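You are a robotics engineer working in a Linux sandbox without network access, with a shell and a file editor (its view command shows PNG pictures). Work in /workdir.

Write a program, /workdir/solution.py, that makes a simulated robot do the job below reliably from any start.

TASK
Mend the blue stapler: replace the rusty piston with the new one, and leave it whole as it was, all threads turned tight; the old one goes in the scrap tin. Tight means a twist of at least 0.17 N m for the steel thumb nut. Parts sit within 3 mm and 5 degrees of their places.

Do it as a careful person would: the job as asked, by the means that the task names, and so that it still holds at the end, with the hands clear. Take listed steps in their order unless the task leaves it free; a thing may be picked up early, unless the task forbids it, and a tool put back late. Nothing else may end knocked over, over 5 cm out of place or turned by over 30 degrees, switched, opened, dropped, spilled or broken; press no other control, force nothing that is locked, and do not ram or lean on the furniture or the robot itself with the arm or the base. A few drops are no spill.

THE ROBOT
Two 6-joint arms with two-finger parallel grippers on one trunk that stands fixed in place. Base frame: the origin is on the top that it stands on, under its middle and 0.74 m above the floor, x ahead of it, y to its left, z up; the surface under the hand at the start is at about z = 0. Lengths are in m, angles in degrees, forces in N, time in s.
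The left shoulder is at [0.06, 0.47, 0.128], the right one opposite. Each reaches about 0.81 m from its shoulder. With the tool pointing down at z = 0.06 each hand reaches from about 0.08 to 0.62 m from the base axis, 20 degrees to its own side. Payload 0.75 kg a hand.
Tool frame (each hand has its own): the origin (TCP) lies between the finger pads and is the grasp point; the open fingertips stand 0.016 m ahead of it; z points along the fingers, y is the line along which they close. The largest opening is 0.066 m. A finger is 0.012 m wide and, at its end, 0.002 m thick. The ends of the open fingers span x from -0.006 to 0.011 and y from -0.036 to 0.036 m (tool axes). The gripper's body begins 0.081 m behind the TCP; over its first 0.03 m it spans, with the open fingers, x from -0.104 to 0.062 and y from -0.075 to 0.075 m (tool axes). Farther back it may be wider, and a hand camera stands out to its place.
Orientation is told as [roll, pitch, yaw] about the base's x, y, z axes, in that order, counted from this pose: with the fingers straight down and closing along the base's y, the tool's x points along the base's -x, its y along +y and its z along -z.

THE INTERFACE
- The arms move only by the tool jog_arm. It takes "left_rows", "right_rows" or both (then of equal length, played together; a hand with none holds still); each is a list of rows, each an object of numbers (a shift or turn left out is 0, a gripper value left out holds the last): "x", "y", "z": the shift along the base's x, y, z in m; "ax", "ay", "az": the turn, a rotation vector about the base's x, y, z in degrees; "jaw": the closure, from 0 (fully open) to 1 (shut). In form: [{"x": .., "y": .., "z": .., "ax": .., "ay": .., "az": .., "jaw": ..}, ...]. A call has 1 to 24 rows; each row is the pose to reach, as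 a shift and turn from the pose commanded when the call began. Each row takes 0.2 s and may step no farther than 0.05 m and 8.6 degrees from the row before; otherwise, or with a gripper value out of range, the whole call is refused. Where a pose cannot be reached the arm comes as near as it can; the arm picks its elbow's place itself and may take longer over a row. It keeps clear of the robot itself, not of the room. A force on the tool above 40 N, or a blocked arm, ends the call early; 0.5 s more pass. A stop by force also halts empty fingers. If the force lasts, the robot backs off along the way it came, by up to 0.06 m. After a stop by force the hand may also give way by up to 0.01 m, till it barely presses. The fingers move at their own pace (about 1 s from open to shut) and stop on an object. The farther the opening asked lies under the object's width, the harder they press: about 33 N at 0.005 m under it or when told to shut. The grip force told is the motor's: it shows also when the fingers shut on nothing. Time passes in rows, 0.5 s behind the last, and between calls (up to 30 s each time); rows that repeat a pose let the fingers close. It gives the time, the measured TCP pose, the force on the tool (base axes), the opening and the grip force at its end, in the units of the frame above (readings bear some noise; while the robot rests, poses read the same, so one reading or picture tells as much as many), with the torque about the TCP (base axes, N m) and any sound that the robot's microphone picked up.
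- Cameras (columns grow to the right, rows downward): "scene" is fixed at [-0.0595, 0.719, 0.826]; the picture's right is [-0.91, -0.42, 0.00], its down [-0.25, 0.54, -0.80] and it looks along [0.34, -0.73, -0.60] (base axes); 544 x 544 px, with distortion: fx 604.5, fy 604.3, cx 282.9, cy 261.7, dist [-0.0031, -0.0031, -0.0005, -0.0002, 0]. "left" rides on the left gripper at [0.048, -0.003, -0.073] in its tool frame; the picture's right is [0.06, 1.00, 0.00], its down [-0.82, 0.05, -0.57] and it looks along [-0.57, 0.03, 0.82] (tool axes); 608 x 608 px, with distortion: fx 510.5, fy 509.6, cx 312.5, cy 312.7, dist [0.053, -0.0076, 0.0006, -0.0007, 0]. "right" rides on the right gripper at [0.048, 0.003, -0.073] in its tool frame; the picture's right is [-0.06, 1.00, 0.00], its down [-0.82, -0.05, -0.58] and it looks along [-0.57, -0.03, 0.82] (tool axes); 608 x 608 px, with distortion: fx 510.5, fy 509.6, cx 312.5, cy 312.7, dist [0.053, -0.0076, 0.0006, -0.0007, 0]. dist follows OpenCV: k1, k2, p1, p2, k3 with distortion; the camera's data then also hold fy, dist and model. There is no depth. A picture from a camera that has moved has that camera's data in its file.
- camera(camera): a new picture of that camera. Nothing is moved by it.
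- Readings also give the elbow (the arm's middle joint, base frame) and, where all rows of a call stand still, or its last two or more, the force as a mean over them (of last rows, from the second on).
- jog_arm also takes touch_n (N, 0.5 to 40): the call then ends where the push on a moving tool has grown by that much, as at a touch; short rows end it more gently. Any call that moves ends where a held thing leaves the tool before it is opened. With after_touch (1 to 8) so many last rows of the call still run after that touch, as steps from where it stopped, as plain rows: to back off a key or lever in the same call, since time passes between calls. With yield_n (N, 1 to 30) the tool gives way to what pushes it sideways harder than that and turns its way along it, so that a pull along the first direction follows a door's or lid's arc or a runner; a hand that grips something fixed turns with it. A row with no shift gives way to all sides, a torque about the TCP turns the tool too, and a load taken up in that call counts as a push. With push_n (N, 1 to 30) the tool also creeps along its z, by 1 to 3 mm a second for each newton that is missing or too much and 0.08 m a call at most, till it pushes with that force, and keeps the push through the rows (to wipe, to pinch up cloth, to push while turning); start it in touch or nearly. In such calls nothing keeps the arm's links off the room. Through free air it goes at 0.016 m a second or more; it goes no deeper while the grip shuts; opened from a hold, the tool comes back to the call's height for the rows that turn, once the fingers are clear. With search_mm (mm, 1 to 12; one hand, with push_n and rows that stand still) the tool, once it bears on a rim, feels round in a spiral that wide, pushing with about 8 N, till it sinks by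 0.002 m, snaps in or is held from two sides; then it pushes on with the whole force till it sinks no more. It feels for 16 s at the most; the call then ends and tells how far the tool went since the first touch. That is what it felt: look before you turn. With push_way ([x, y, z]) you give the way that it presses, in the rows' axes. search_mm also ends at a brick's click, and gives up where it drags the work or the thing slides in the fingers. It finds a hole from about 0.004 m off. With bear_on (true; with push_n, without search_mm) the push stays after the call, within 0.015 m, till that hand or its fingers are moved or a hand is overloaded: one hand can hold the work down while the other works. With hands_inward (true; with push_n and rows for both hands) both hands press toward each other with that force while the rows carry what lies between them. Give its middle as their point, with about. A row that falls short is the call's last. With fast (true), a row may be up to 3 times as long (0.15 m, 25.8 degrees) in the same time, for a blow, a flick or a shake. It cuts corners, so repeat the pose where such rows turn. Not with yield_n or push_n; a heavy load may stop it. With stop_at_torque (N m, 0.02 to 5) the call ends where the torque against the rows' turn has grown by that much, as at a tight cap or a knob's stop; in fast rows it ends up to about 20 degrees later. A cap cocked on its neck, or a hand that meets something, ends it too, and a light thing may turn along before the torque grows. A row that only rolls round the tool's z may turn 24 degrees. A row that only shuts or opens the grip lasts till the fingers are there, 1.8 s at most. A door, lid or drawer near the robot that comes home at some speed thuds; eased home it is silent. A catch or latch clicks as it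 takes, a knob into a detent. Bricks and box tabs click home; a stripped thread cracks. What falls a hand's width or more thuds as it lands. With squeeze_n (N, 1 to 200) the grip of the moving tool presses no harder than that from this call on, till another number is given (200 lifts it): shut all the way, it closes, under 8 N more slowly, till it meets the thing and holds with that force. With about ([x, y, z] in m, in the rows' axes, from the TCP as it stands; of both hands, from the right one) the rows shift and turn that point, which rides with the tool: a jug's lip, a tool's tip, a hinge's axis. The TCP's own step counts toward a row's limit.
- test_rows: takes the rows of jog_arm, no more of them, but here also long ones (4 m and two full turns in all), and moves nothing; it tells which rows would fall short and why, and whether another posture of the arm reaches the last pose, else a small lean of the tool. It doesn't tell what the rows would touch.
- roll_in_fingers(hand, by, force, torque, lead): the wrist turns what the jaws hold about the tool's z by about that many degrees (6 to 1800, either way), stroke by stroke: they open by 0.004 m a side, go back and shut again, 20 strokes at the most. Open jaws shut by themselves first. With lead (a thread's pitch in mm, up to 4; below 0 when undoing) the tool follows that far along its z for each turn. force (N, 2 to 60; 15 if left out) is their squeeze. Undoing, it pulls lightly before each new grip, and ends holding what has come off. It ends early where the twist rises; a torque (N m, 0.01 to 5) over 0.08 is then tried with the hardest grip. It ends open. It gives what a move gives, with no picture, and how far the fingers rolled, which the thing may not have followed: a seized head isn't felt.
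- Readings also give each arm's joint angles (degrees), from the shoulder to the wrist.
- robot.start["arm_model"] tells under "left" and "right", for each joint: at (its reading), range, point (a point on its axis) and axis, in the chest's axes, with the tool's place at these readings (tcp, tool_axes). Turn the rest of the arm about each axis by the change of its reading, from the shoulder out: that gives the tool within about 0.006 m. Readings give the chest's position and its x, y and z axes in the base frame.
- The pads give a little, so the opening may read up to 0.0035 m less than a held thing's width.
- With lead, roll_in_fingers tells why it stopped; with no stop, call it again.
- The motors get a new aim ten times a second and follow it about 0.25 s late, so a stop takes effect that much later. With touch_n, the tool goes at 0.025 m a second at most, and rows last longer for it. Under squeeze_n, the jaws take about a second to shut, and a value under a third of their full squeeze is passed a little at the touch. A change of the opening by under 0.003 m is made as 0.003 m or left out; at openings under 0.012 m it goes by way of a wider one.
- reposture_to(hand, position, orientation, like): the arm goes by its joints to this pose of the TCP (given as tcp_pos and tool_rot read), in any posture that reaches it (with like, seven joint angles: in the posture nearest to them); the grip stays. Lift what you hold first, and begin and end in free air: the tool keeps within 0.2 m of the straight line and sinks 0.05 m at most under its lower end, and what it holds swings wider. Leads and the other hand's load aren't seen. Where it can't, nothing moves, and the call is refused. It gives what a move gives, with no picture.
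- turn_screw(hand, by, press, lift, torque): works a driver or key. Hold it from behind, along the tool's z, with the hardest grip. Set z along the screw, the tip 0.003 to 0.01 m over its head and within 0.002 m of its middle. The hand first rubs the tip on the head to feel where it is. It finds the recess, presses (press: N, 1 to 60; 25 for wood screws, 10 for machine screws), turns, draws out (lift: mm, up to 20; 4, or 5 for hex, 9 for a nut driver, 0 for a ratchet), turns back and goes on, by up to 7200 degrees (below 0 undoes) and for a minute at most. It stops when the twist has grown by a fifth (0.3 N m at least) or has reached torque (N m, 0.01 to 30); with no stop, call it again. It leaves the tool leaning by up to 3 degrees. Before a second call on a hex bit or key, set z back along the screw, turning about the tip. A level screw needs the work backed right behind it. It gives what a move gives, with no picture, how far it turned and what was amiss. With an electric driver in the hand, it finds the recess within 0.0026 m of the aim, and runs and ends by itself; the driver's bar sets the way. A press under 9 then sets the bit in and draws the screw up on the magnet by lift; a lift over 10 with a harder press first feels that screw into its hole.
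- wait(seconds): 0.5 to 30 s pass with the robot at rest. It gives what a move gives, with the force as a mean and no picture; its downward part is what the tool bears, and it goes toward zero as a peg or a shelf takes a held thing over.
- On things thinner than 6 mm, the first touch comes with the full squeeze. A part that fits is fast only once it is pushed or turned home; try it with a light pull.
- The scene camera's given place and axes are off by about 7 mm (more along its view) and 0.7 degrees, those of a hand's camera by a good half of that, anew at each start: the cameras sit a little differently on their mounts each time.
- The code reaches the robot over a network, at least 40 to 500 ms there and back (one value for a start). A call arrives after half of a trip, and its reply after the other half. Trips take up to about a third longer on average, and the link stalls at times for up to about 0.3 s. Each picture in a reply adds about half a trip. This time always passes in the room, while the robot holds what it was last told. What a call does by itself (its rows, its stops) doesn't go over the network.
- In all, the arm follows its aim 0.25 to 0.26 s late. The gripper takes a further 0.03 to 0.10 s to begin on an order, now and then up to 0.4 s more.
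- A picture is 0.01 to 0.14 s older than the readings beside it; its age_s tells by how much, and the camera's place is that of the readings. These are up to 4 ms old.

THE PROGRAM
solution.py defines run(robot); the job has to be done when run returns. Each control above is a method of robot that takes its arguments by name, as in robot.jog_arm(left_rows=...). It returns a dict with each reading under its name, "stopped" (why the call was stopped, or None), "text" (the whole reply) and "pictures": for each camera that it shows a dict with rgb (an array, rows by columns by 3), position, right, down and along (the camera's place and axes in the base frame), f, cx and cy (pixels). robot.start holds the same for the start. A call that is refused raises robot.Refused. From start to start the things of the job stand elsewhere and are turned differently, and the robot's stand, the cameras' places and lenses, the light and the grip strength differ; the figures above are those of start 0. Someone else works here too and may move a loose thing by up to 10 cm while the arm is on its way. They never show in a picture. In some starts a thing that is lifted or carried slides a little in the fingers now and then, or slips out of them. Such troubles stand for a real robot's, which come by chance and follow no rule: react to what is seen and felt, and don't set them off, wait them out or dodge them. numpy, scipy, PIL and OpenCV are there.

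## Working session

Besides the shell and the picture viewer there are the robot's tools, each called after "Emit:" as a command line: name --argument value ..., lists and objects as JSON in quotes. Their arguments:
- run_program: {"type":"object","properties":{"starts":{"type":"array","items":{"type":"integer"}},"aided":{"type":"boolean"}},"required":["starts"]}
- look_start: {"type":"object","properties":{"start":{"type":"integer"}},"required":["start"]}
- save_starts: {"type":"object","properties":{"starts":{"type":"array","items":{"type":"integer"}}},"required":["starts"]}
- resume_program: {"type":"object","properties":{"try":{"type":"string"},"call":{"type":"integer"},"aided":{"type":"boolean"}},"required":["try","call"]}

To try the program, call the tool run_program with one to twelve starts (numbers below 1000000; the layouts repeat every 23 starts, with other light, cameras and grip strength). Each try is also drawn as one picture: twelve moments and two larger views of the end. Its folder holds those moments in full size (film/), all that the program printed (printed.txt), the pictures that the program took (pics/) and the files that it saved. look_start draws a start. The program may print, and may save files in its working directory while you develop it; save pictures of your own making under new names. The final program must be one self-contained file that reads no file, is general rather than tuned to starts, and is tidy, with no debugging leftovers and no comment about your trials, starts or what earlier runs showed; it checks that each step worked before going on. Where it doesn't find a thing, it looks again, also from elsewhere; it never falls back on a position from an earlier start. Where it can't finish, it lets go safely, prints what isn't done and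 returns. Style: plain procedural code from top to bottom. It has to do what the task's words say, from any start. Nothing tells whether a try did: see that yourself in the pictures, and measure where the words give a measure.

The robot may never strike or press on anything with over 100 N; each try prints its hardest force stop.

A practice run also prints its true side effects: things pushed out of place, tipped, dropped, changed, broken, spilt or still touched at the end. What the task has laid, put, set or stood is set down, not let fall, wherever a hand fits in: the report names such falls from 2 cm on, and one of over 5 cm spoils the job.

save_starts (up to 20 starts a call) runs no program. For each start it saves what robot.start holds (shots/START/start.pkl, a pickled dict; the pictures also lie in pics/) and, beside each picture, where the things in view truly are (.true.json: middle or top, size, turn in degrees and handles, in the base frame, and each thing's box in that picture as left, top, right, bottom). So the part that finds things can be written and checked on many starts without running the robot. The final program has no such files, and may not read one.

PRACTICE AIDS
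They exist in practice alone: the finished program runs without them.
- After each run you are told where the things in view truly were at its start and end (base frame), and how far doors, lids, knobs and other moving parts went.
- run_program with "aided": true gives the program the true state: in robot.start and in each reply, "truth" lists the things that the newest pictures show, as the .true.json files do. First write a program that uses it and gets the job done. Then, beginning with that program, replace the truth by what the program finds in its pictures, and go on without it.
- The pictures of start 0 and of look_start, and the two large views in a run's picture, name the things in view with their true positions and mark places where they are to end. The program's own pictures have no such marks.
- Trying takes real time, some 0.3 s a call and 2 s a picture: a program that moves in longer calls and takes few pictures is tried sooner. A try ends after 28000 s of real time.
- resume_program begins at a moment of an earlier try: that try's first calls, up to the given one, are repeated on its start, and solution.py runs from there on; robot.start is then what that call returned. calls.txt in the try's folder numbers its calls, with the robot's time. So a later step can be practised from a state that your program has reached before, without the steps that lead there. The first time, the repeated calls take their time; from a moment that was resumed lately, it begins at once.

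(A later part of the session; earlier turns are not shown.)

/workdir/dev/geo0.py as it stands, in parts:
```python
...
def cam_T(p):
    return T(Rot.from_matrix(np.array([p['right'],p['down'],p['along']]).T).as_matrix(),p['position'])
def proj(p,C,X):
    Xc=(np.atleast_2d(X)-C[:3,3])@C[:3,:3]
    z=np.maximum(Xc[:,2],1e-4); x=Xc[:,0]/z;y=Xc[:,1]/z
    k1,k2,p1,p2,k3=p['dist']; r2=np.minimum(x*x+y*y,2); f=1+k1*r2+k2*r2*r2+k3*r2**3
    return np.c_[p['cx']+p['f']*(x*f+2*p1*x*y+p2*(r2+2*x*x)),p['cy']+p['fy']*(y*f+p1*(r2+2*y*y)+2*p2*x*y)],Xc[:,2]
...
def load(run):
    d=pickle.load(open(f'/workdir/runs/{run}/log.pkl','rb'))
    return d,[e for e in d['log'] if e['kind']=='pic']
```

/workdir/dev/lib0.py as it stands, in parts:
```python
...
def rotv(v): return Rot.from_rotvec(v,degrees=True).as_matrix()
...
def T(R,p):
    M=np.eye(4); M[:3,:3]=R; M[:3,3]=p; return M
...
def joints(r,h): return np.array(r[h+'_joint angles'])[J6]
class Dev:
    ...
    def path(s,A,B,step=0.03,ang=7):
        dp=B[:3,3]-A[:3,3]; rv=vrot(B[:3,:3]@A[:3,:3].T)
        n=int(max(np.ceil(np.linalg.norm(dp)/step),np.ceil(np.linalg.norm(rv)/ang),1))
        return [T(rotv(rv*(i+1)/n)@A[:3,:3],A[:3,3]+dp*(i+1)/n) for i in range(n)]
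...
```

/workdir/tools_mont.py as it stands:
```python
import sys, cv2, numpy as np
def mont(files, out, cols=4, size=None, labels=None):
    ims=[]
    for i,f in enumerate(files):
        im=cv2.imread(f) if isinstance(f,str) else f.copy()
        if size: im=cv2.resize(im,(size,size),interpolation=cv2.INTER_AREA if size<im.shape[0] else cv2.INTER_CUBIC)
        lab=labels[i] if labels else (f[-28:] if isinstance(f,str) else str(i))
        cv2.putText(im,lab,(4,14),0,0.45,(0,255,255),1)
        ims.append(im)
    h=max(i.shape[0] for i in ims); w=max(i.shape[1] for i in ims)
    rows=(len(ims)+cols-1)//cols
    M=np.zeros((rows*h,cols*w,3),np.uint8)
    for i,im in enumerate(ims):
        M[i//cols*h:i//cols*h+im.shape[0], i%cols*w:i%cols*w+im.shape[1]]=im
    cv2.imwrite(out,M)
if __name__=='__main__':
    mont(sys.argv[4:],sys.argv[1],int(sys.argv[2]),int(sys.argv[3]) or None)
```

View /workdir/tmp/a.png

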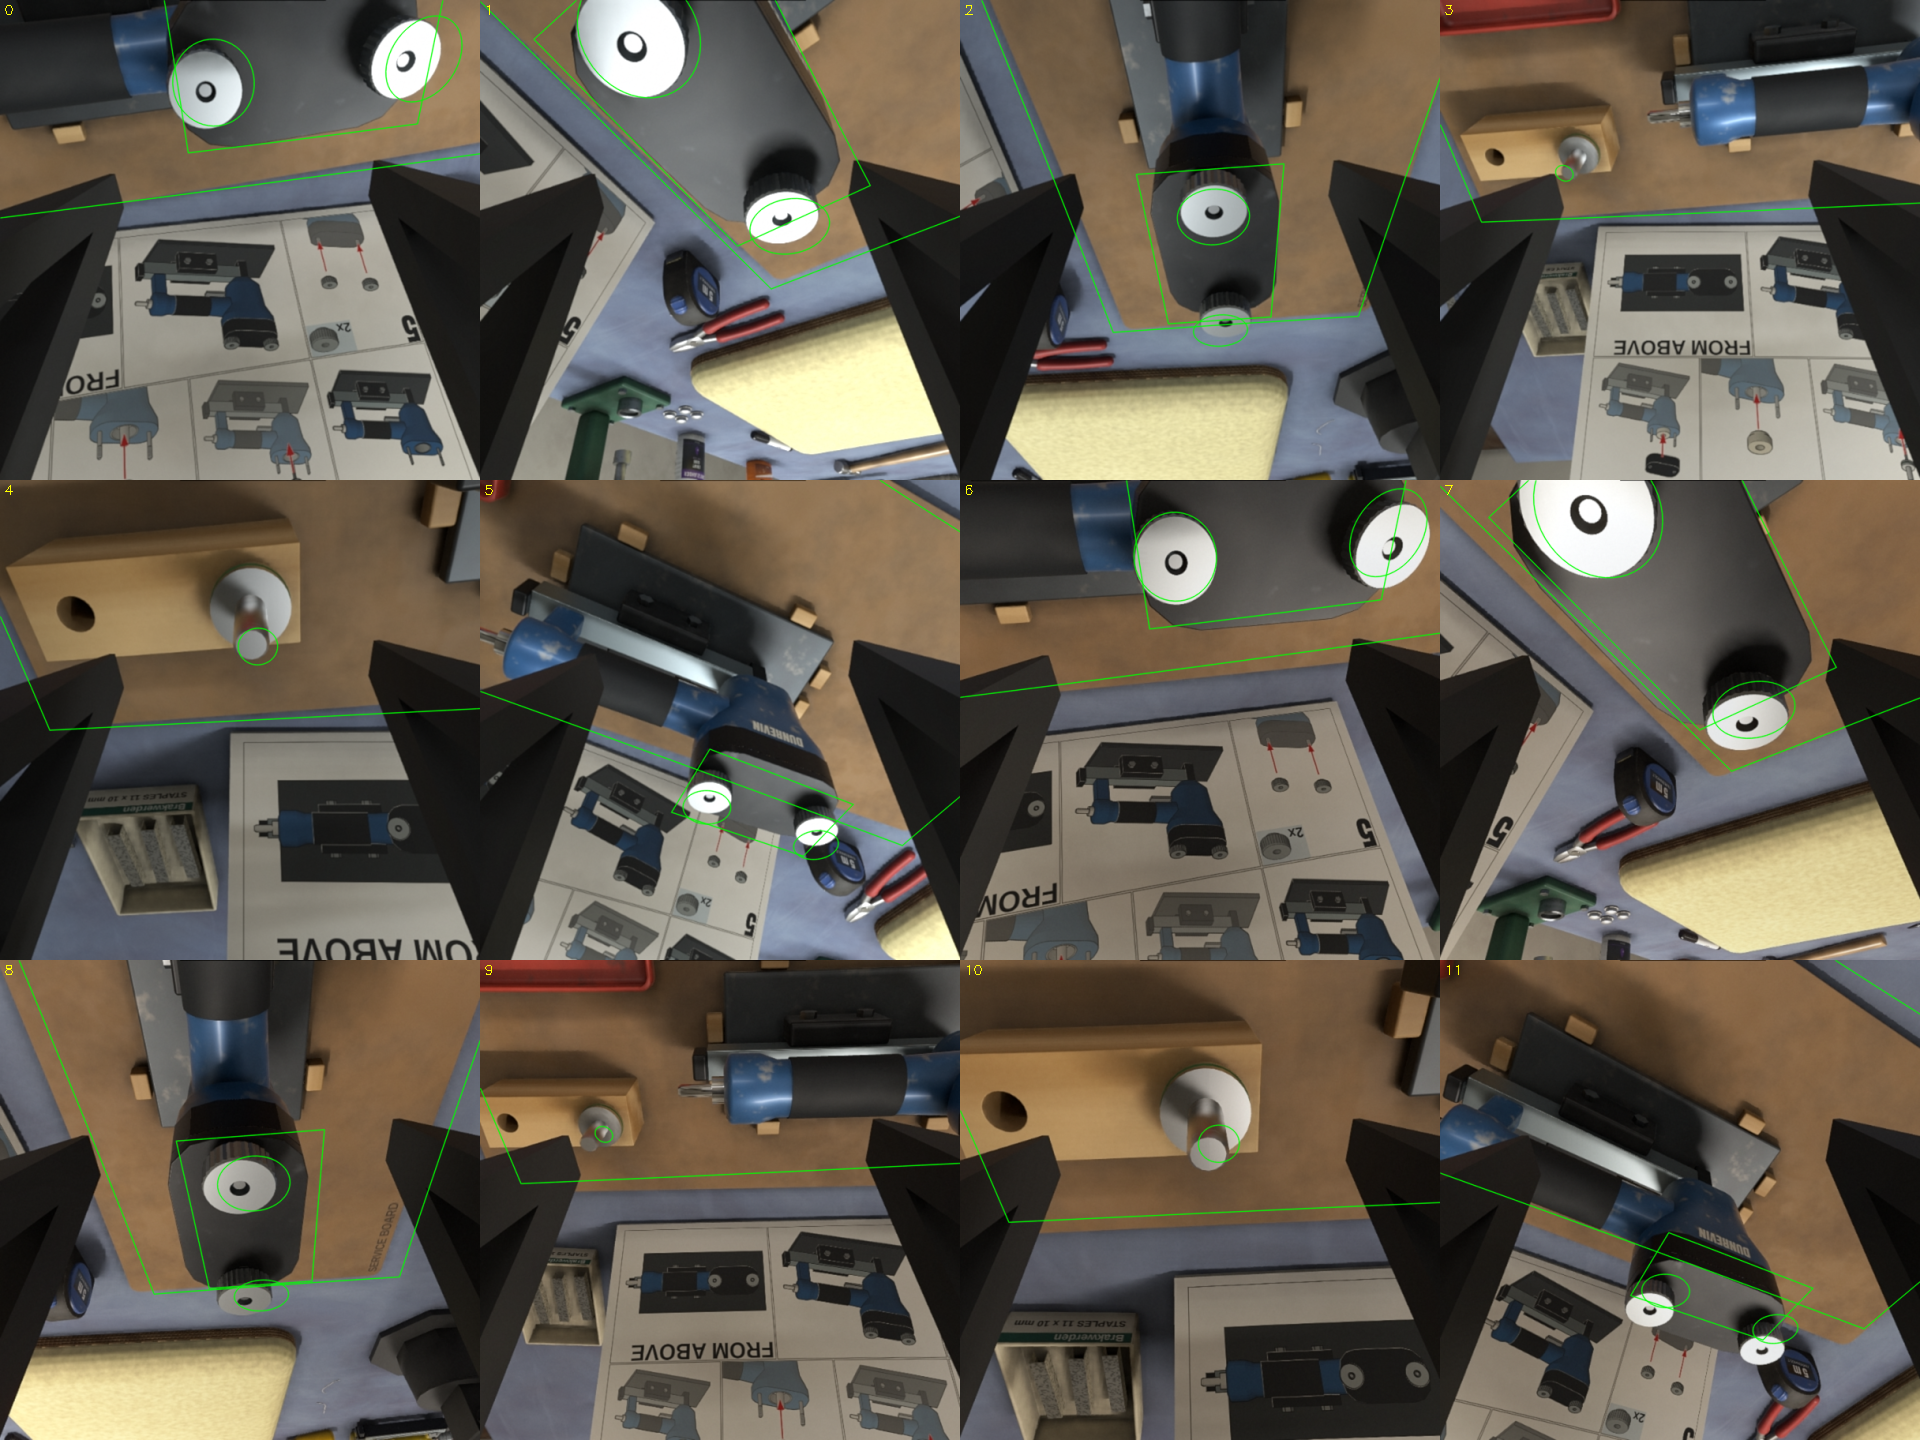

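```bash
cd /workdir; cat >> dev/geo0.py <<'E'
def ortho(p,C,z,xr,yr,res=0.00025,grid=0.01,org=(0,0),gain=1):
    xs=np.arange(xr[1],xr[0],-res); ys=np.arange(yr[1],yr[0],-res)
    Y,X=np.meshgrid(ys,xs)
    uv,_=proj(p,C,np.c_[X.ravel()+org[0],Y.ravel()+org[1],np.full(X.size,z)])
    im=cv2.remap(p['rgb'][...,::-1],uv[:,0].reshape(X.shape).astype('f4'),uv[:,1].reshape(X.shape).astype('f4'),cv2.INTER_CUBIC)
    im=(255*(im/255.)**(1/gain)).astype(np.uint8)
    ov=im.copy()
    for x in np.arange(np.ceil(xr[0]/grid)*grid,xr[1],grid):
        v=int(round((xr[1]-x)/res)); cv2.line(ov,(0,v),(im.shape[1],v),(0,255,255),1); cv2.putText(im,'%d'%round(x*1000),(2,v-2),0,0.4,(0,255,0),1)
    for y in np.arange(np.ceil(yr[0]/grid)*grid,yr[1],grid):
        u=int(round((yr[1]-y)/res)); cv2.line(ov,(u,0),(u,im.shape[0]),(0,255,255),1); cv2.putText(im,'%d'%round(y*1000),(u+1,24),0,0.35,(0,255,0),1)
    return cv2.addWeighted(im,.8,ov,.2,0)
E
cat > dev/ba.py <<'E'
# SIFT bundle adjustment of one run's hand pictures (development only)
import sys; sys.path.insert(0,'/workdir/dev')
from geo0 import *
from scipy.optimize import least_squares
from scipy.sparse import lil_matrix
run=sys.argv[1]; d,P=load(run); P=P[:23]
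x0=0.37 if '13' in run else 0.32
mask=np.full((608,608),255,np.uint8)
cv2.fillPoly(mask,[np.array([[0,235],[150,195],[175,260],[55,608],[0,608]]),np.array([[608,235],[460,185],[450,260],[590,608],[608,608]])],0); mask[:6]=0
sift=cv2.SIFT_create(contrastThreshold=0.015)
F=[]
for e in P:
    g=cv2.cvtColor(e['pic']['rgb'],cv2.COLOR_RGB2GRAY); g=cv2.createCLAHE(2,(4,4)).apply(g)
    k,de=sift.detectAndCompute(g,mask); uv=np.array([a.pt for a in k])-0.25
    p=e['pic']; Kc=np.array([[p['f'],0,p['cx']],[0,p['fy'],p['cy']],[0,0,1]])
    n=cv2.undistortPoints(uv[:,None],Kc,np.array(p['dist']))[:,0]
    F.append((uv,de,np.c_[n,np.ones(len(n))]))
C=[cam_T(e['pic']) for e in P]
bf=cv2.BFMatcher(); pairs=[]
for i in range(len(P)):
    for j in range(i):
        m=[a for a,b in bf.knnMatch(F[i][1],F[j][1],k=2) if a.distance<0.75*b.distance]
        if len(m)<12: continue
        a=np.array([x.queryIdx for x in m]);b=np.array([x.trainIdx for x in m])
        ra=F[i][2][a]@C[i][:3,:3].T; rb=F[j][2][b]@C[j][:3,:3].T; t=C[j][:3,3]-C[i][:3,3]
        n=np.cross(t,ra); n/=np.linalg.norm(n,axis=1)[:,None]
        ok=np.abs((n*rb).sum(1))<0.1
        if ok.sum()<12: continue
        E,inl=cv2.findEssentialMat(F[i][2][a[ok],:2],F[j][2][b[ok],:2],np.eye(3),cv2.RANSAC,0.999,1/510)
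        inl=inl.ravel()>0
        if inl.sum()>=12: pairs.append((i,j,a[ok][inl],b[ok][inl]))
print([(i,j,len(a)) for i,j,a,b in pairs])
pickle.dump((F,pairs),open(f'tmp/sift_{run}.pkl','wb'))
E
python3 dev/ba.py 004_start0
python3 -c "
import sys; sys.path.insert(0,'dev')
from geo0 import *
st=pickle.load(open('shots/4/start.pkl','rb')); p=st['pictures']['scene']
cv2.imwrite('tmp/a.png',ortho(p,cam_T(p),0.022,(-0.18,0.14),(-0.40,0.30),0.0004,0.02,(0.32,-0.03),1.4))
d,P=load('004_start0')
p=P[22]['pic']; a=ortho(p,cam_T(p),0.022,(-0.09,0.09),(-0.22,0.06),0.0003,0.01,(0.32,-0.03),1.5)
p=P[2]['pic']; b=ortho(p,cam_T(p),0.181,(-0.045,0.045),(-0.07,0.07),0.00015,0.005,(0.32,-0.03),1.5)
p=P[7]['pic']; c=ortho(p,cam_T(p),0.181,(-0.045,0.045),(-0.07,0.07),0.00015,0.005,(0.32,-0.03),1.5)
p=P[14]['pic']; e=ortho(p,cam_T(p),0.062,(-0.02,0.1),(-0.38,-0.19),0.0002,0.01,(0.32,-0.03),1.2)
mont([a,b,c,e],'tmp/b.png',2)
"
```

```text
[(1, 0, 229), (2, 0, 106), (2, 1, 212), (3, 0, 88), (3, 1, 145), (3, 2, 182), (4, 2, 14), (5, 1, 13), (5, 2, 17), (5, 3, 13), (5, 4, 172), (6, 4, 40), (6, 5, 208), (7, 4, 27), (7, 5, 179), (7, 6, 440), (8, 4, 30), (8, 5, 160), (8, 6, 430), (8, 7, 561), (9, 4, 15), (9, 5, 103), (9, 6, 78), (9, 7, 56), (9, 8, 45), (10, 1, 41), (10, 4, 15), (10, 5, 24), (10, 9, 19), (11, 0, 333), (11, 1, 315), (11, 2, 149), (11, 3, 112), (11, 5, 14), (11, 10, 12), (12, 0, 225), (12, 1, 392), (12, 2, 198), (12, 3, 145), (12, 4, 13), (12, 5, 21), (12, 10, 38), (12, 11, 321), (13, 0, 245), (13, 1, 143), (13, 2, 59), (13, 3, 61), (13, 11, 209), (13, 12, 127), (14, 0, 98), (14, 1, 57), (14, 2, 41), (14, 3, 33), (14, 11, 89), (14, 12, 50), (14, 13, 125), (15, 0, 27), (15, 11, 26), (15, 12, 22), (15, 13, 46), (15, 14, 82), (16, 0, 107), (16, 1, 27), (16, 3, 16), (16, 11, 104), (16,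 12, 39), (16, 13, 96), (16, 14, 86), (16, 15, 33), (17, 0, 18), (17, 1, 17), (17, 2, 18), (17, 3, 24), (17, 11, 30), (17, 12, 44), (17, 13, 28), (17, 15, 25), (17, 16, 12), (19, 0, 58), (19, 1, 64), (19, 2, 33), (19, 3, 61), (19, 11, 64), (19, 12, 84), (19, 13, 67), (19, 14, 36), (19, 15, 22), (19, 17, 54), (20, 9, 17), (20, 19, 24), (21, 0, 13), (21, 1, 50), (21, 2, 24), (21, 3, 18), (21, 9, 19), (21, 10, 135), (21, 11, 17), (21, 12, 53), (21, 16, 27), (21, 19, 15), (21, 20, 31), (22, 0, 44), (22, 1, 87), (22, 2, 109), (22, 3, 106), (22, 4, 38), (22, 5, 40), (22, 11, 39), (22, 12, 67), (22, 13, 31), (22, 14, 39), (22, 17, 19), (22, 19, 87), (22, 20, 46), (22, 21, 29)]
```

View /workdir/tmp/a.png

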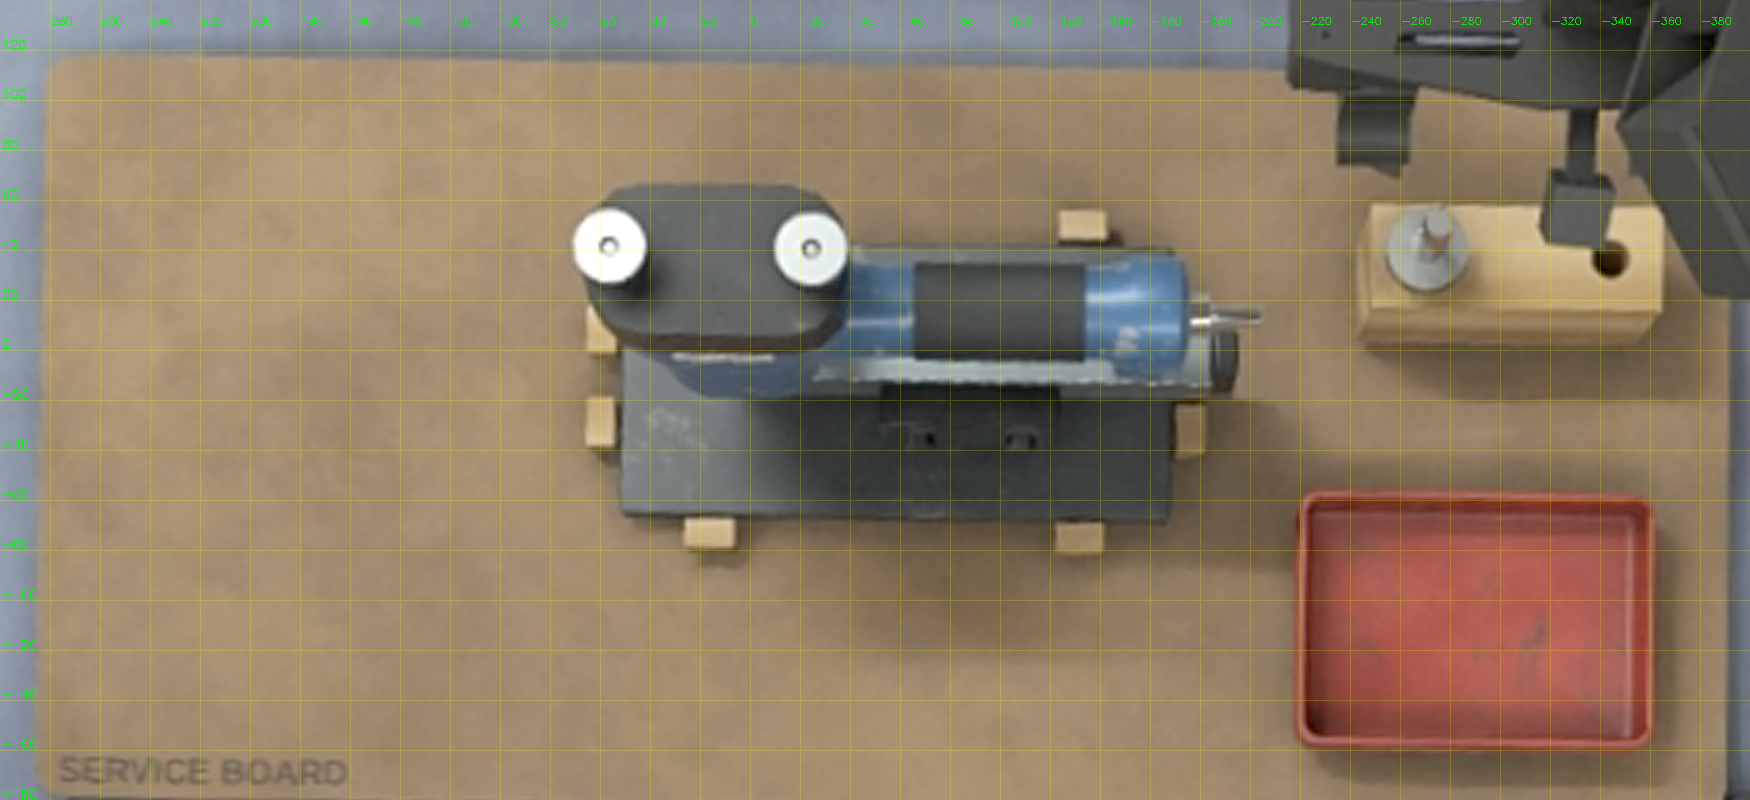

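View /workdir/tmp/b.png

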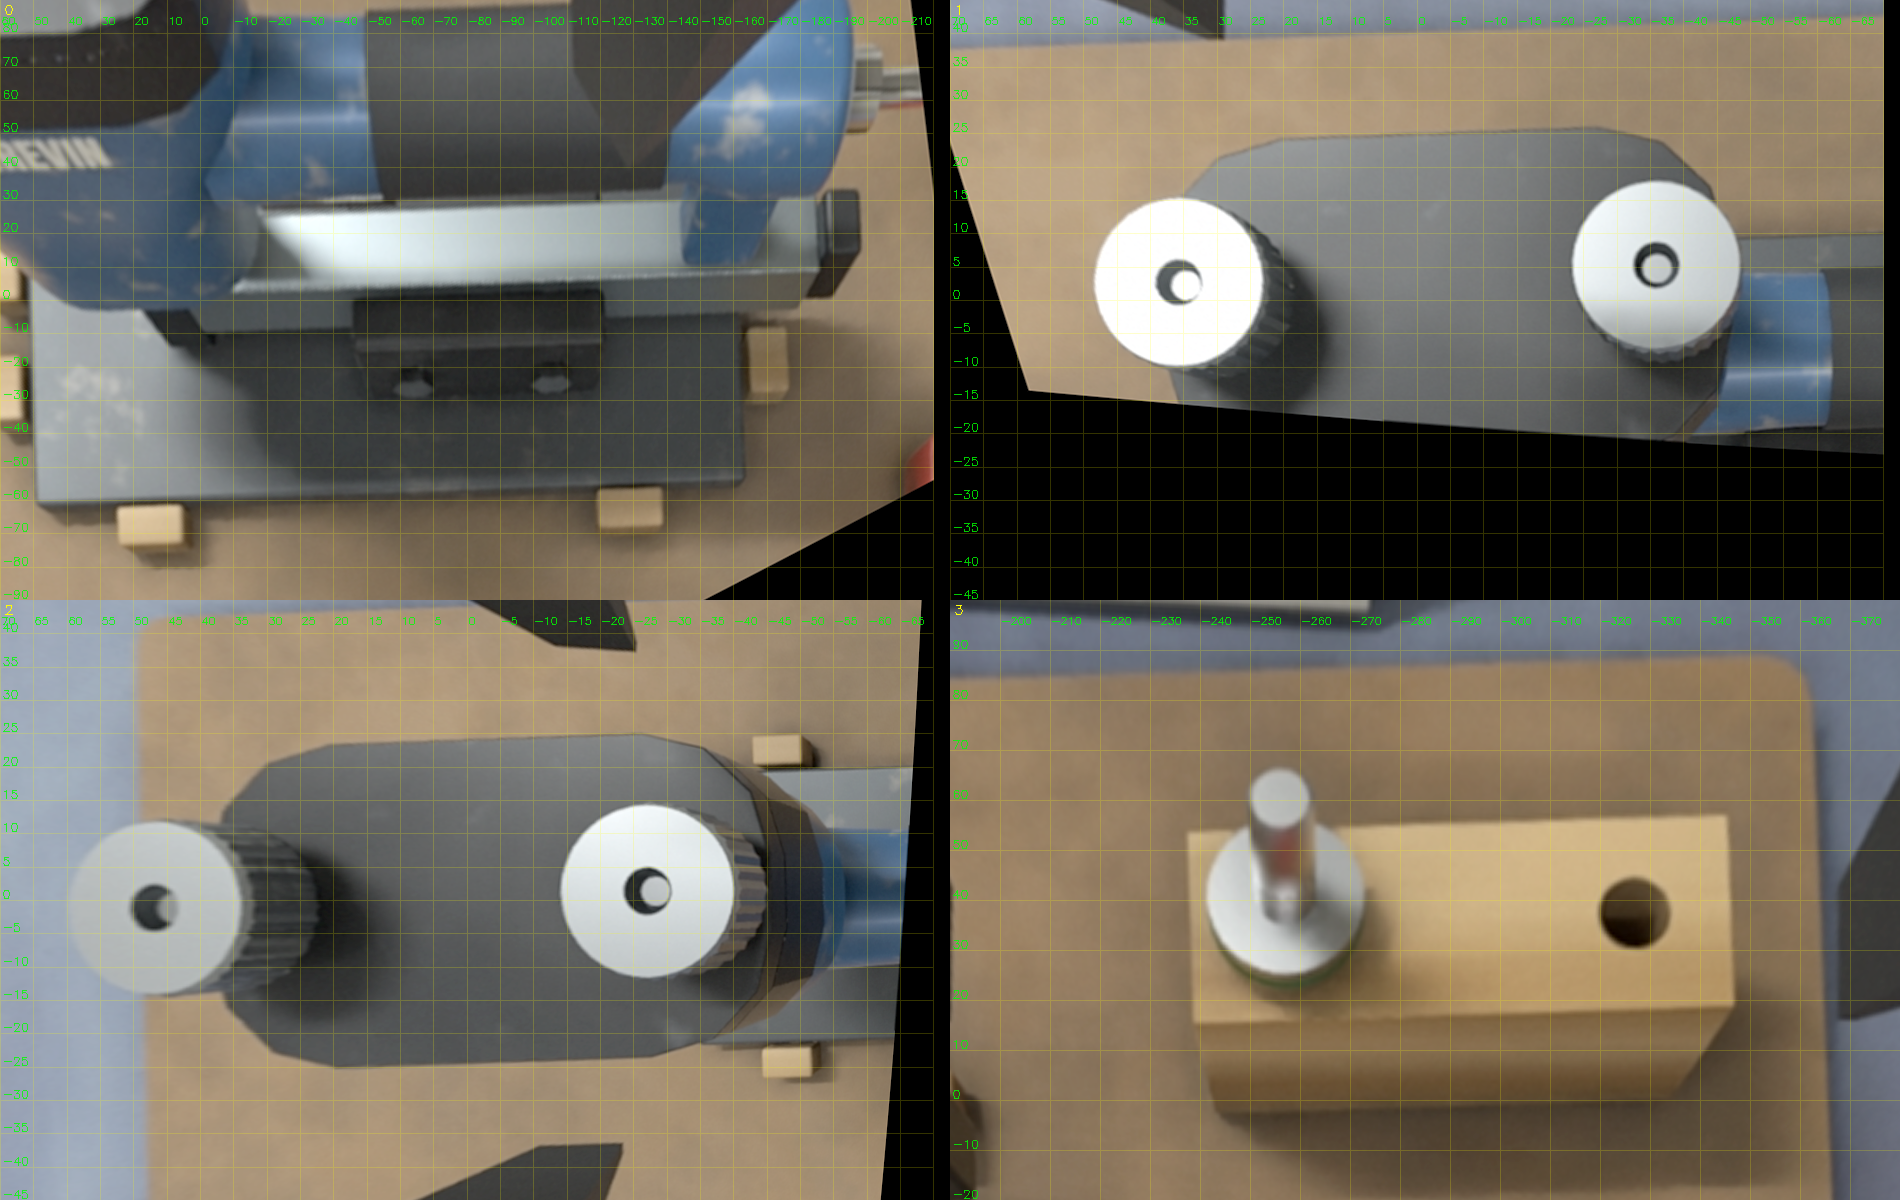

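```bash
cd /workdir; cat > dev/ba2.py <<'E'
import sys; sys.path.insert(0,'/workdir/dev')
from geo0 import *
from scipy.optimize import least_squares
from scipy.ndimage import map_coordinates
from scipy.sparse import lil_matrix
run=sys.argv[1]; d,P=load(run); P=P[:23]
x0=0.37 if '13' in run else 0.32
ORG=np.array([x0,-0.03,0])
F,pairs=pickle.load(open(f'tmp/sift_{run}.pkl','rb'))
C0=[cam_T(e['pic']) for e in P]
for C in C0: C[:3,3]-=ORG
G0=dict(nr=12.2,nh=3.2,nz=195,cx=24.5,cy1=22,cx2=22,cy2=32,cx3=14.5,cy3=40,cy4=43,px=55,py0=-165,py1=55,pz=22,bx0=21,bx1=59,by0=-348,by1=-240,hy=-329,hr=7,sz=23,sw=10,sd=6,sx=62,sy1=20,sy2=-130,ey=62,ex=20,ey2=-172,pr=15.3,pdz=72,psr=5)
names=list(G0)
def seg(a,b,n):
    t=(np.arange(n)+.5)/n; a=np.array(a,float);b=np.array(b,float)
    return a+(b-a)*(0.08+0.84*t)[:,None], np.tile((b-a)/np.linalg.norm(b-a),(n,1))
def ring(c,r,n):
    a=np.arange(n)*2*np.pi/n; return np.c_[c[0]+r*np.cos(a),c[1]+r*np.sin(a),np.full(n,c[2])],np.c_[-np.sin(a),np.cos(a),0*a]
def loop(Pn,z,ns):
    return [seg((*a,z),(*b,z),n) for a,b,n in zip(Pn,Pn[1:]+Pn[:1],ns)]
def box(x0,x1,y0,y1,z,nx,ny): return loop([(x0,y0),(x1,y0),(x1,y1),(x0,y1)],z,[nx,ny,nx,ny])
def model(g):
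    E=[];L=[]
    def add(l,es):
        for e in es: E.append(e); L.extend([l]*len(e[0]))
    add('board',box(-170,130,-390,290,12,20,40))
    add('nut',[ring((0,s*34,g['nz']),g['nr'],32) for s in (1,-1)]); add('nuth',[ring((0,s*34,g['nz']),g['nh'],12) for s in (1,-1)])
    q=[(g['cx'],g['cy1']),(g['cx2'],g['cy2']),(g['cx3'],g['cy3']),(4,g['cy4'])]
    half=q+[(-x,y) for x,y in q[::-1]]; full=half+[(-x,-y) for x,y in half]
    add('cover',loop(full,181,[3,3,3,2,3,3,3,12]*2))
    add('plate',box(-g['px'],g['px'],g['py0'],g['py1'],g['pz'],12,24))
    add('block',box(g['bx0'],g['bx1'],g['by0'],g['by1'],62,6,14)+[ring((40,g['hy'],62),g['hr'],12)])
    for s in (1,-1):
        for y in (g['sy1'],g['sy2']): add('stop',box(s*g['sx']-g['sd'],s*g['sx']+g['sd'],y-g['sw'],y+g['sw'],g['sz'],2,3))
        for y in (g['ey'],g['ey2']): add('stop',box(s*g['ex']-g['sw'],s*g['ex']+g['sw'],y-g['sd'],y+g['sd'],g['sz'],3,2))
    add('piston',[ring((40,-259,g['pdz']),g['pr'],24),ring((40,-259,104),g['psr'],16)])
    return np.vstack([e[0] for e in E])/1000,np.vstack([e[1] for e in E]),np.array(L)
OCC=np.array([[-26,26,-45,45,75,180],[-12,12,22,46,182,194],[-12,12,-46,-22,182,194],[-20,20,-175,0,90,135],[-14,14,-185,10,25,60],[22,58,-347,-241,13,61],[29,51,-270,-248,63,71],[35,45,-264,-254,63,103],[-28,28,-120,-45,24,50]])/1000
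def visible(c,X):
    d=c-X; ok=np.ones(len(X),bool)
    for b in OCC:
        with np.errstate(all='ignore'):
            t0=(b[0::2]-X)/d;t1=(b[1::2]-X)/d
        lo=np.minimum(t0,t1).max(1);hi=np.maximum(t0,t1).min(1)
        ok&=~((lo<hi)&(lo>0.005)&(lo<1))
    return ok
mask=np.full((608,608),255,np.uint8)
if '13' in run: cv2.fillPoly(mask,[np.array([[0,250],[118,212],[138,275],[15,608],[0,608]]),np.array([[608,230],[490,192],[480,250],[608,590]])],0)
else: cv2.fillPoly(mask,[np.array([[0,250],[150,210],[168,260],[50,608],[0,608]]),np.array([[608,240],[470,192],[458,250],[595,608],[608,608]])],0)
mask[:8]=0;mask[-8:]=0;mask[:,:8]=0;mask[:,-8:]=0
IM=[cv2.GaussianBlur(e['pic']['rgb'].astype('f4'),(0,0),0.8) for e in P]
def poses(x): return [T(rotv(x[6*i+3:6*i+6])@C0[i][:3,:3],C0[i][:3,3]+x[6*i:6*i+3]/1000) for i in range(len(P))]
NP=6*len(P)
def geo(x): return dict(zip(names,x[NP:]))
def measure(x,R,only=None):
    X,Tn,L=model(geo(x)); out=[]
    for i,C in enumerate(poses(x)):
        p=P[i]['pic']; uv,z=proj(p,C,X); u2,_=proj(p,C,X+Tn*1e-4); t=u2-uv; t/=np.linalg.norm(t,axis=1)[:,None]+1e-9; n=np.c_[-t[:,1],t[:,0]]
        ok=(z>0.03)&(uv>0).all(1)&(uv<607).all(1)&visible(C[:3,3],X)&((C[2,3]-X[:,2])/np.linalg.norm(C[:3,3]-X,axis=1)>0.3)
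        if only: ok&=np.isin(L,only)
        ok[ok]=mask[uv[ok,1].astype(int),uv[ok,0].astype(int)]>0
        idx=np.where(ok)[0]
        if not len(idx): out.append((idx,np.zeros((0,2)),np.zeros((0,2)))); continue
        s=np.arange(-R-1,R+1.01,.5); prof=0
        for k in (-2,0,2):
            S=uv[idx,None]+s[None,:,None]*n[idx,None]+k*t[idx,None]
            prof=prof+cv2.remap(IM[i],S[...,0].astype('f4'),S[...,1].astype('f4'),cv2.INTER_LINEAR,borderMode=cv2.BORDER_REPLICATE)/3
        g=np.linalg.norm(prof[:,2:]-prof[:,:-2],axis=2); s=s[1:-1]
        k=np.argmax(g[:,1:-1]*np.exp(-.5*(s[1:-1]/R/0.9)**2),1)+1; a=np.arange(len(idx))
        g0,g1,g2=g[a,k-1],g[a,k],g[a,k+1]
        good=(g1>4)&(g1>=g0-.3)&(g1>=g2-.3); off=s[k]+.5*np.clip(.5*(g0-g2)/(g0-2*g1+g2-1e-9),-1,1)
        out.append((idx[good],(uv[idx]+off[:,None]*n[idx])[good],n[idx][good]))
    return out
pairs=[(i,j,a[::max(1,len(a)//60)],b[::max(1,len(a)//60)]) for i,j,a,b in pairs if len(a)>=20]
def res(x,M,ew,gw):
    Cs=poses(x); r=[]
    for i,j,a,b in pairs:
        ra=F[i][2][a]@Cs[i][:3,:3].T; rb=F[j][2][b]@Cs[j][:3,:3].T; t=Cs[j][:3,3]-Cs[i][:3,3]
        na=np.cross(t,ra); nb=np.cross(t,rb)
        r.append((na*rb).sum(1)/np.sqrt((na**2).sum(1)+(nb**2).sum(1))*510/0.3)
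    X,_,_=model(geo(x))
    for i,(idx,pt,n) in enumerate(M):
        if len(idx): r.append(((proj(P[i]['pic'],Cs[i],X[idx])[0]-pt)*n).sum(1)*ew)
    r.append((x[:NP].reshape(-1,6)/[8,8,8,3,3,3]).ravel()); r.append((x[NP:]-list(G0.values()))*gw)
    return np.concatenate(r)
def solve(x,M,ew,gw,it=3):
    for _ in range(it):
        r=res(x,M,ew,gw); J=np.array([(res(x+1e-3*np.eye(len(x))[k],M,ew,gw)-r)/1e-3 for k in range(len(x))]).T
        dx=np.zeros(len(x))
        for k in range(8):
            rr=r+J@dx; c=max(1.5,np.median(np.abs(rr))*2); w=1/(1+(rr/c)**2); w[-len(x):]=1
            dx=-np.linalg.solve(J.T@(J*w[:,None]),J.T@(w*r))
        x=x+dx
    return x
x=np.r_[np.zeros(NP),list(G0.values())]
x=solve(x,[],1,10,4); print(np.median(np.abs(res(x,[],1,1))))
for R,ew,gw,only in ((20,.1,10,['board','nut','block']),(14,.2,10,['board','nut','block']),(8,.4,1,None),(5,.7,.5,None),(3,1,.3,None),(2,2,.3,None),(2,2,.3,None)):
    M=measure(x,R,only); x=solve(x,M,ew,gw,1); print(R,np.median(np.abs(res(x,M,ew,gw))))
print({k:round(float(v),2) for k,v in geo(x).items()})
np.set_printoptions(precision=2)
for i in range(len(P)): print(i,x[6*i:6*i+6],joints(P[i]['r'],'right'))
pickle.dump((poses(x),geo(x)),open(f'tmp/ba_{run}.pkl','wb'))
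X,_,_=model(geo(x)); ims=[]
for i in (0,3,7,13,14,15,19,21,22):
    im=P[i]['pic']['rgb'][...,::-1].copy(); C=poses(x)[i]; uv,z=proj(P[i]['pic'],C,X)
    for u in uv[(z>0.03)&visible(C[:3,3],X)&(np.abs(uv).max(1)<700)]: cv2.circle(im,tuple(np.round(u*16).astype(int)),16,(0,255,0),-1,cv2.LINE_AA,4)
    ims.append(im)
mont(ims,'tmp/a.png',3)
E
time python3 dev/ba2.py 004_start0
```

```text
0.5377630853085074
20 0.4905282954040799
14 0.46159557803615053
8 0.43453589788172525
5 0.44924292754542466
3 0.44463462919980606
2 0.4861707252986125
2 0.46772943644919684
{'nr': 11.9, 'nh': 3.23, 'nz': 195.15, 'cx': 26.04, 'cy1': 24.78, 'cx2': 23.43, 'cy2': 34.75, 'cx3': 14.14, 'cy3': 43.9, 'cy4': 40.99, 'px': 54.23, 'py0': -164.91, 'py1': 55.01, 'pz': 20.55, 'bx0': 20.28, 'bx1': 59.99, 'by0': -349.46, 'by1': -239.13, 'hy': -330.94, 'hr': 7.35, 'sz': 23.73, 'sw': 9.73, 'sd': 5.7, 'sx': 62.6, 'sy1': 18.55, 'sy2': -128.44, 'ey': 62.48, 'ex': 18.64, 'ey2': -172.53, 'pr': 15.45, 'pdz': 73.17, 'psr': 5.01}
0 [-5.11  4.84  6.2  -0.14 -0.9  -2.23] [ 50.8  14.5  53.   -0.1 113.   50.6]
1 [-6.71  4.47  5.9   0.61 -0.83 -2.06] [ 58.4  21.5  51.9 -12.6  99.   55.3]
2 [-5.06  3.69  6.39 -0.02 -0.56 -2.06] [53.5 22.2 55.1  5.2 94.3 54.1]
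3 [-4.8   4.29  6.65  0.01 -0.7  -1.98] [56.3 22.1 61.5  2.7 92.2 56.4]
4 [-6.42 -0.54  5.98  0.33 -0.5  -1.98] [59.2 22.1 61.3  0.3 83.6 -0.4]
5 [-6.86 -0.98  5.71  0.47 -0.26 -1.88] [61.3 23.  60.6  0.1 77.2  1.2]
6 [-4.53 -3.46  5.53  0.04 -0.18 -1.94] [ 57.3  25.8  56.2  11.4  81.8 -32.7]
7 [-4.2  -2.12  6.55 -0.04 -0.59 -1.98] [ 54.9  21.4  63.7   6.7  88.5 -34.8]
8 [-4.04 -2.35  6.57 -0.07 -0.6  -2.  ] [ 52.2  15.5  68.3   6.7  90.1 -37.5]
9 [-8.04 -1.76  3.07  1.04  0.64 -0.96] [ 64.6  -0.3 107.9  -7.2  24.7   9.7]
10 [-10.84   3.86   2.27   2.18   0.08  -0.36] [ 84.5   8.2 105.2 -68.1  56.9  99.2]
11 [-3.95  5.93  7.81  0.17 -0.45 -2.29] [ 49.7  14.3  58.3  -8.2 100.5  47.4]
12 [-6.14  5.13  6.53  0.65 -0.69 -2.  ] [ 53.8  20.6  57.7 -15.8  89.6  52.1]
13 [-5.21  4.92  6.09 -0.14 -1.09 -2.1 ] [ 50.1   2.   75.2  -0.5 103.5  49.7]
14 [-11.13   5.91  -1.26  -0.44  -2.45  -2.25] [ 39.1 -16.1 103.2  -0.1  93.6  38.8]
15 [-5.3   4.5   3.23 -0.37 -1.57 -1.75] [ 31.   -0.8 107.    0.   73.2  30.7]
16 [-7.76  7.07  3.34  1.63 -0.66 -0.84] [ 56.7 -16.6 141.9 -58.3  44.   96.5]
17 [-4.98  0.5   6.38 -0.42 -1.   -1.75] [ 30.6  -0.9 104.4   0.6  76.6 -29.6]
18 [-0.67  6.61  5.18 -0.66 -1.07 -1.75] [ 31.3  -0.8 104.2  -0.6  77.   91. ]
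19 [-5.39  4.96  5.51  0.11 -1.09 -1.78] [63.6 -0.9 96.7 -0.4 84.1 63.9]
20 [-5.35  1.31  7.1   0.16 -0.92 -1.69] [66.3  9.2 93.5  0.4 77.9  6.5]
21 [-9.77  3.45  4.5   1.52  0.14 -1.07] [ 81.   -3.1 119.5 -43.5  46.2  76.8]
22 [-5.88  2.91  6.65  0.22 -0.89 -2.06] [66.8  8.3 71.7 -0.1 99.6 36.6]
real	0m15.545s
user	0m17.062s
sys	0m0.198s
```

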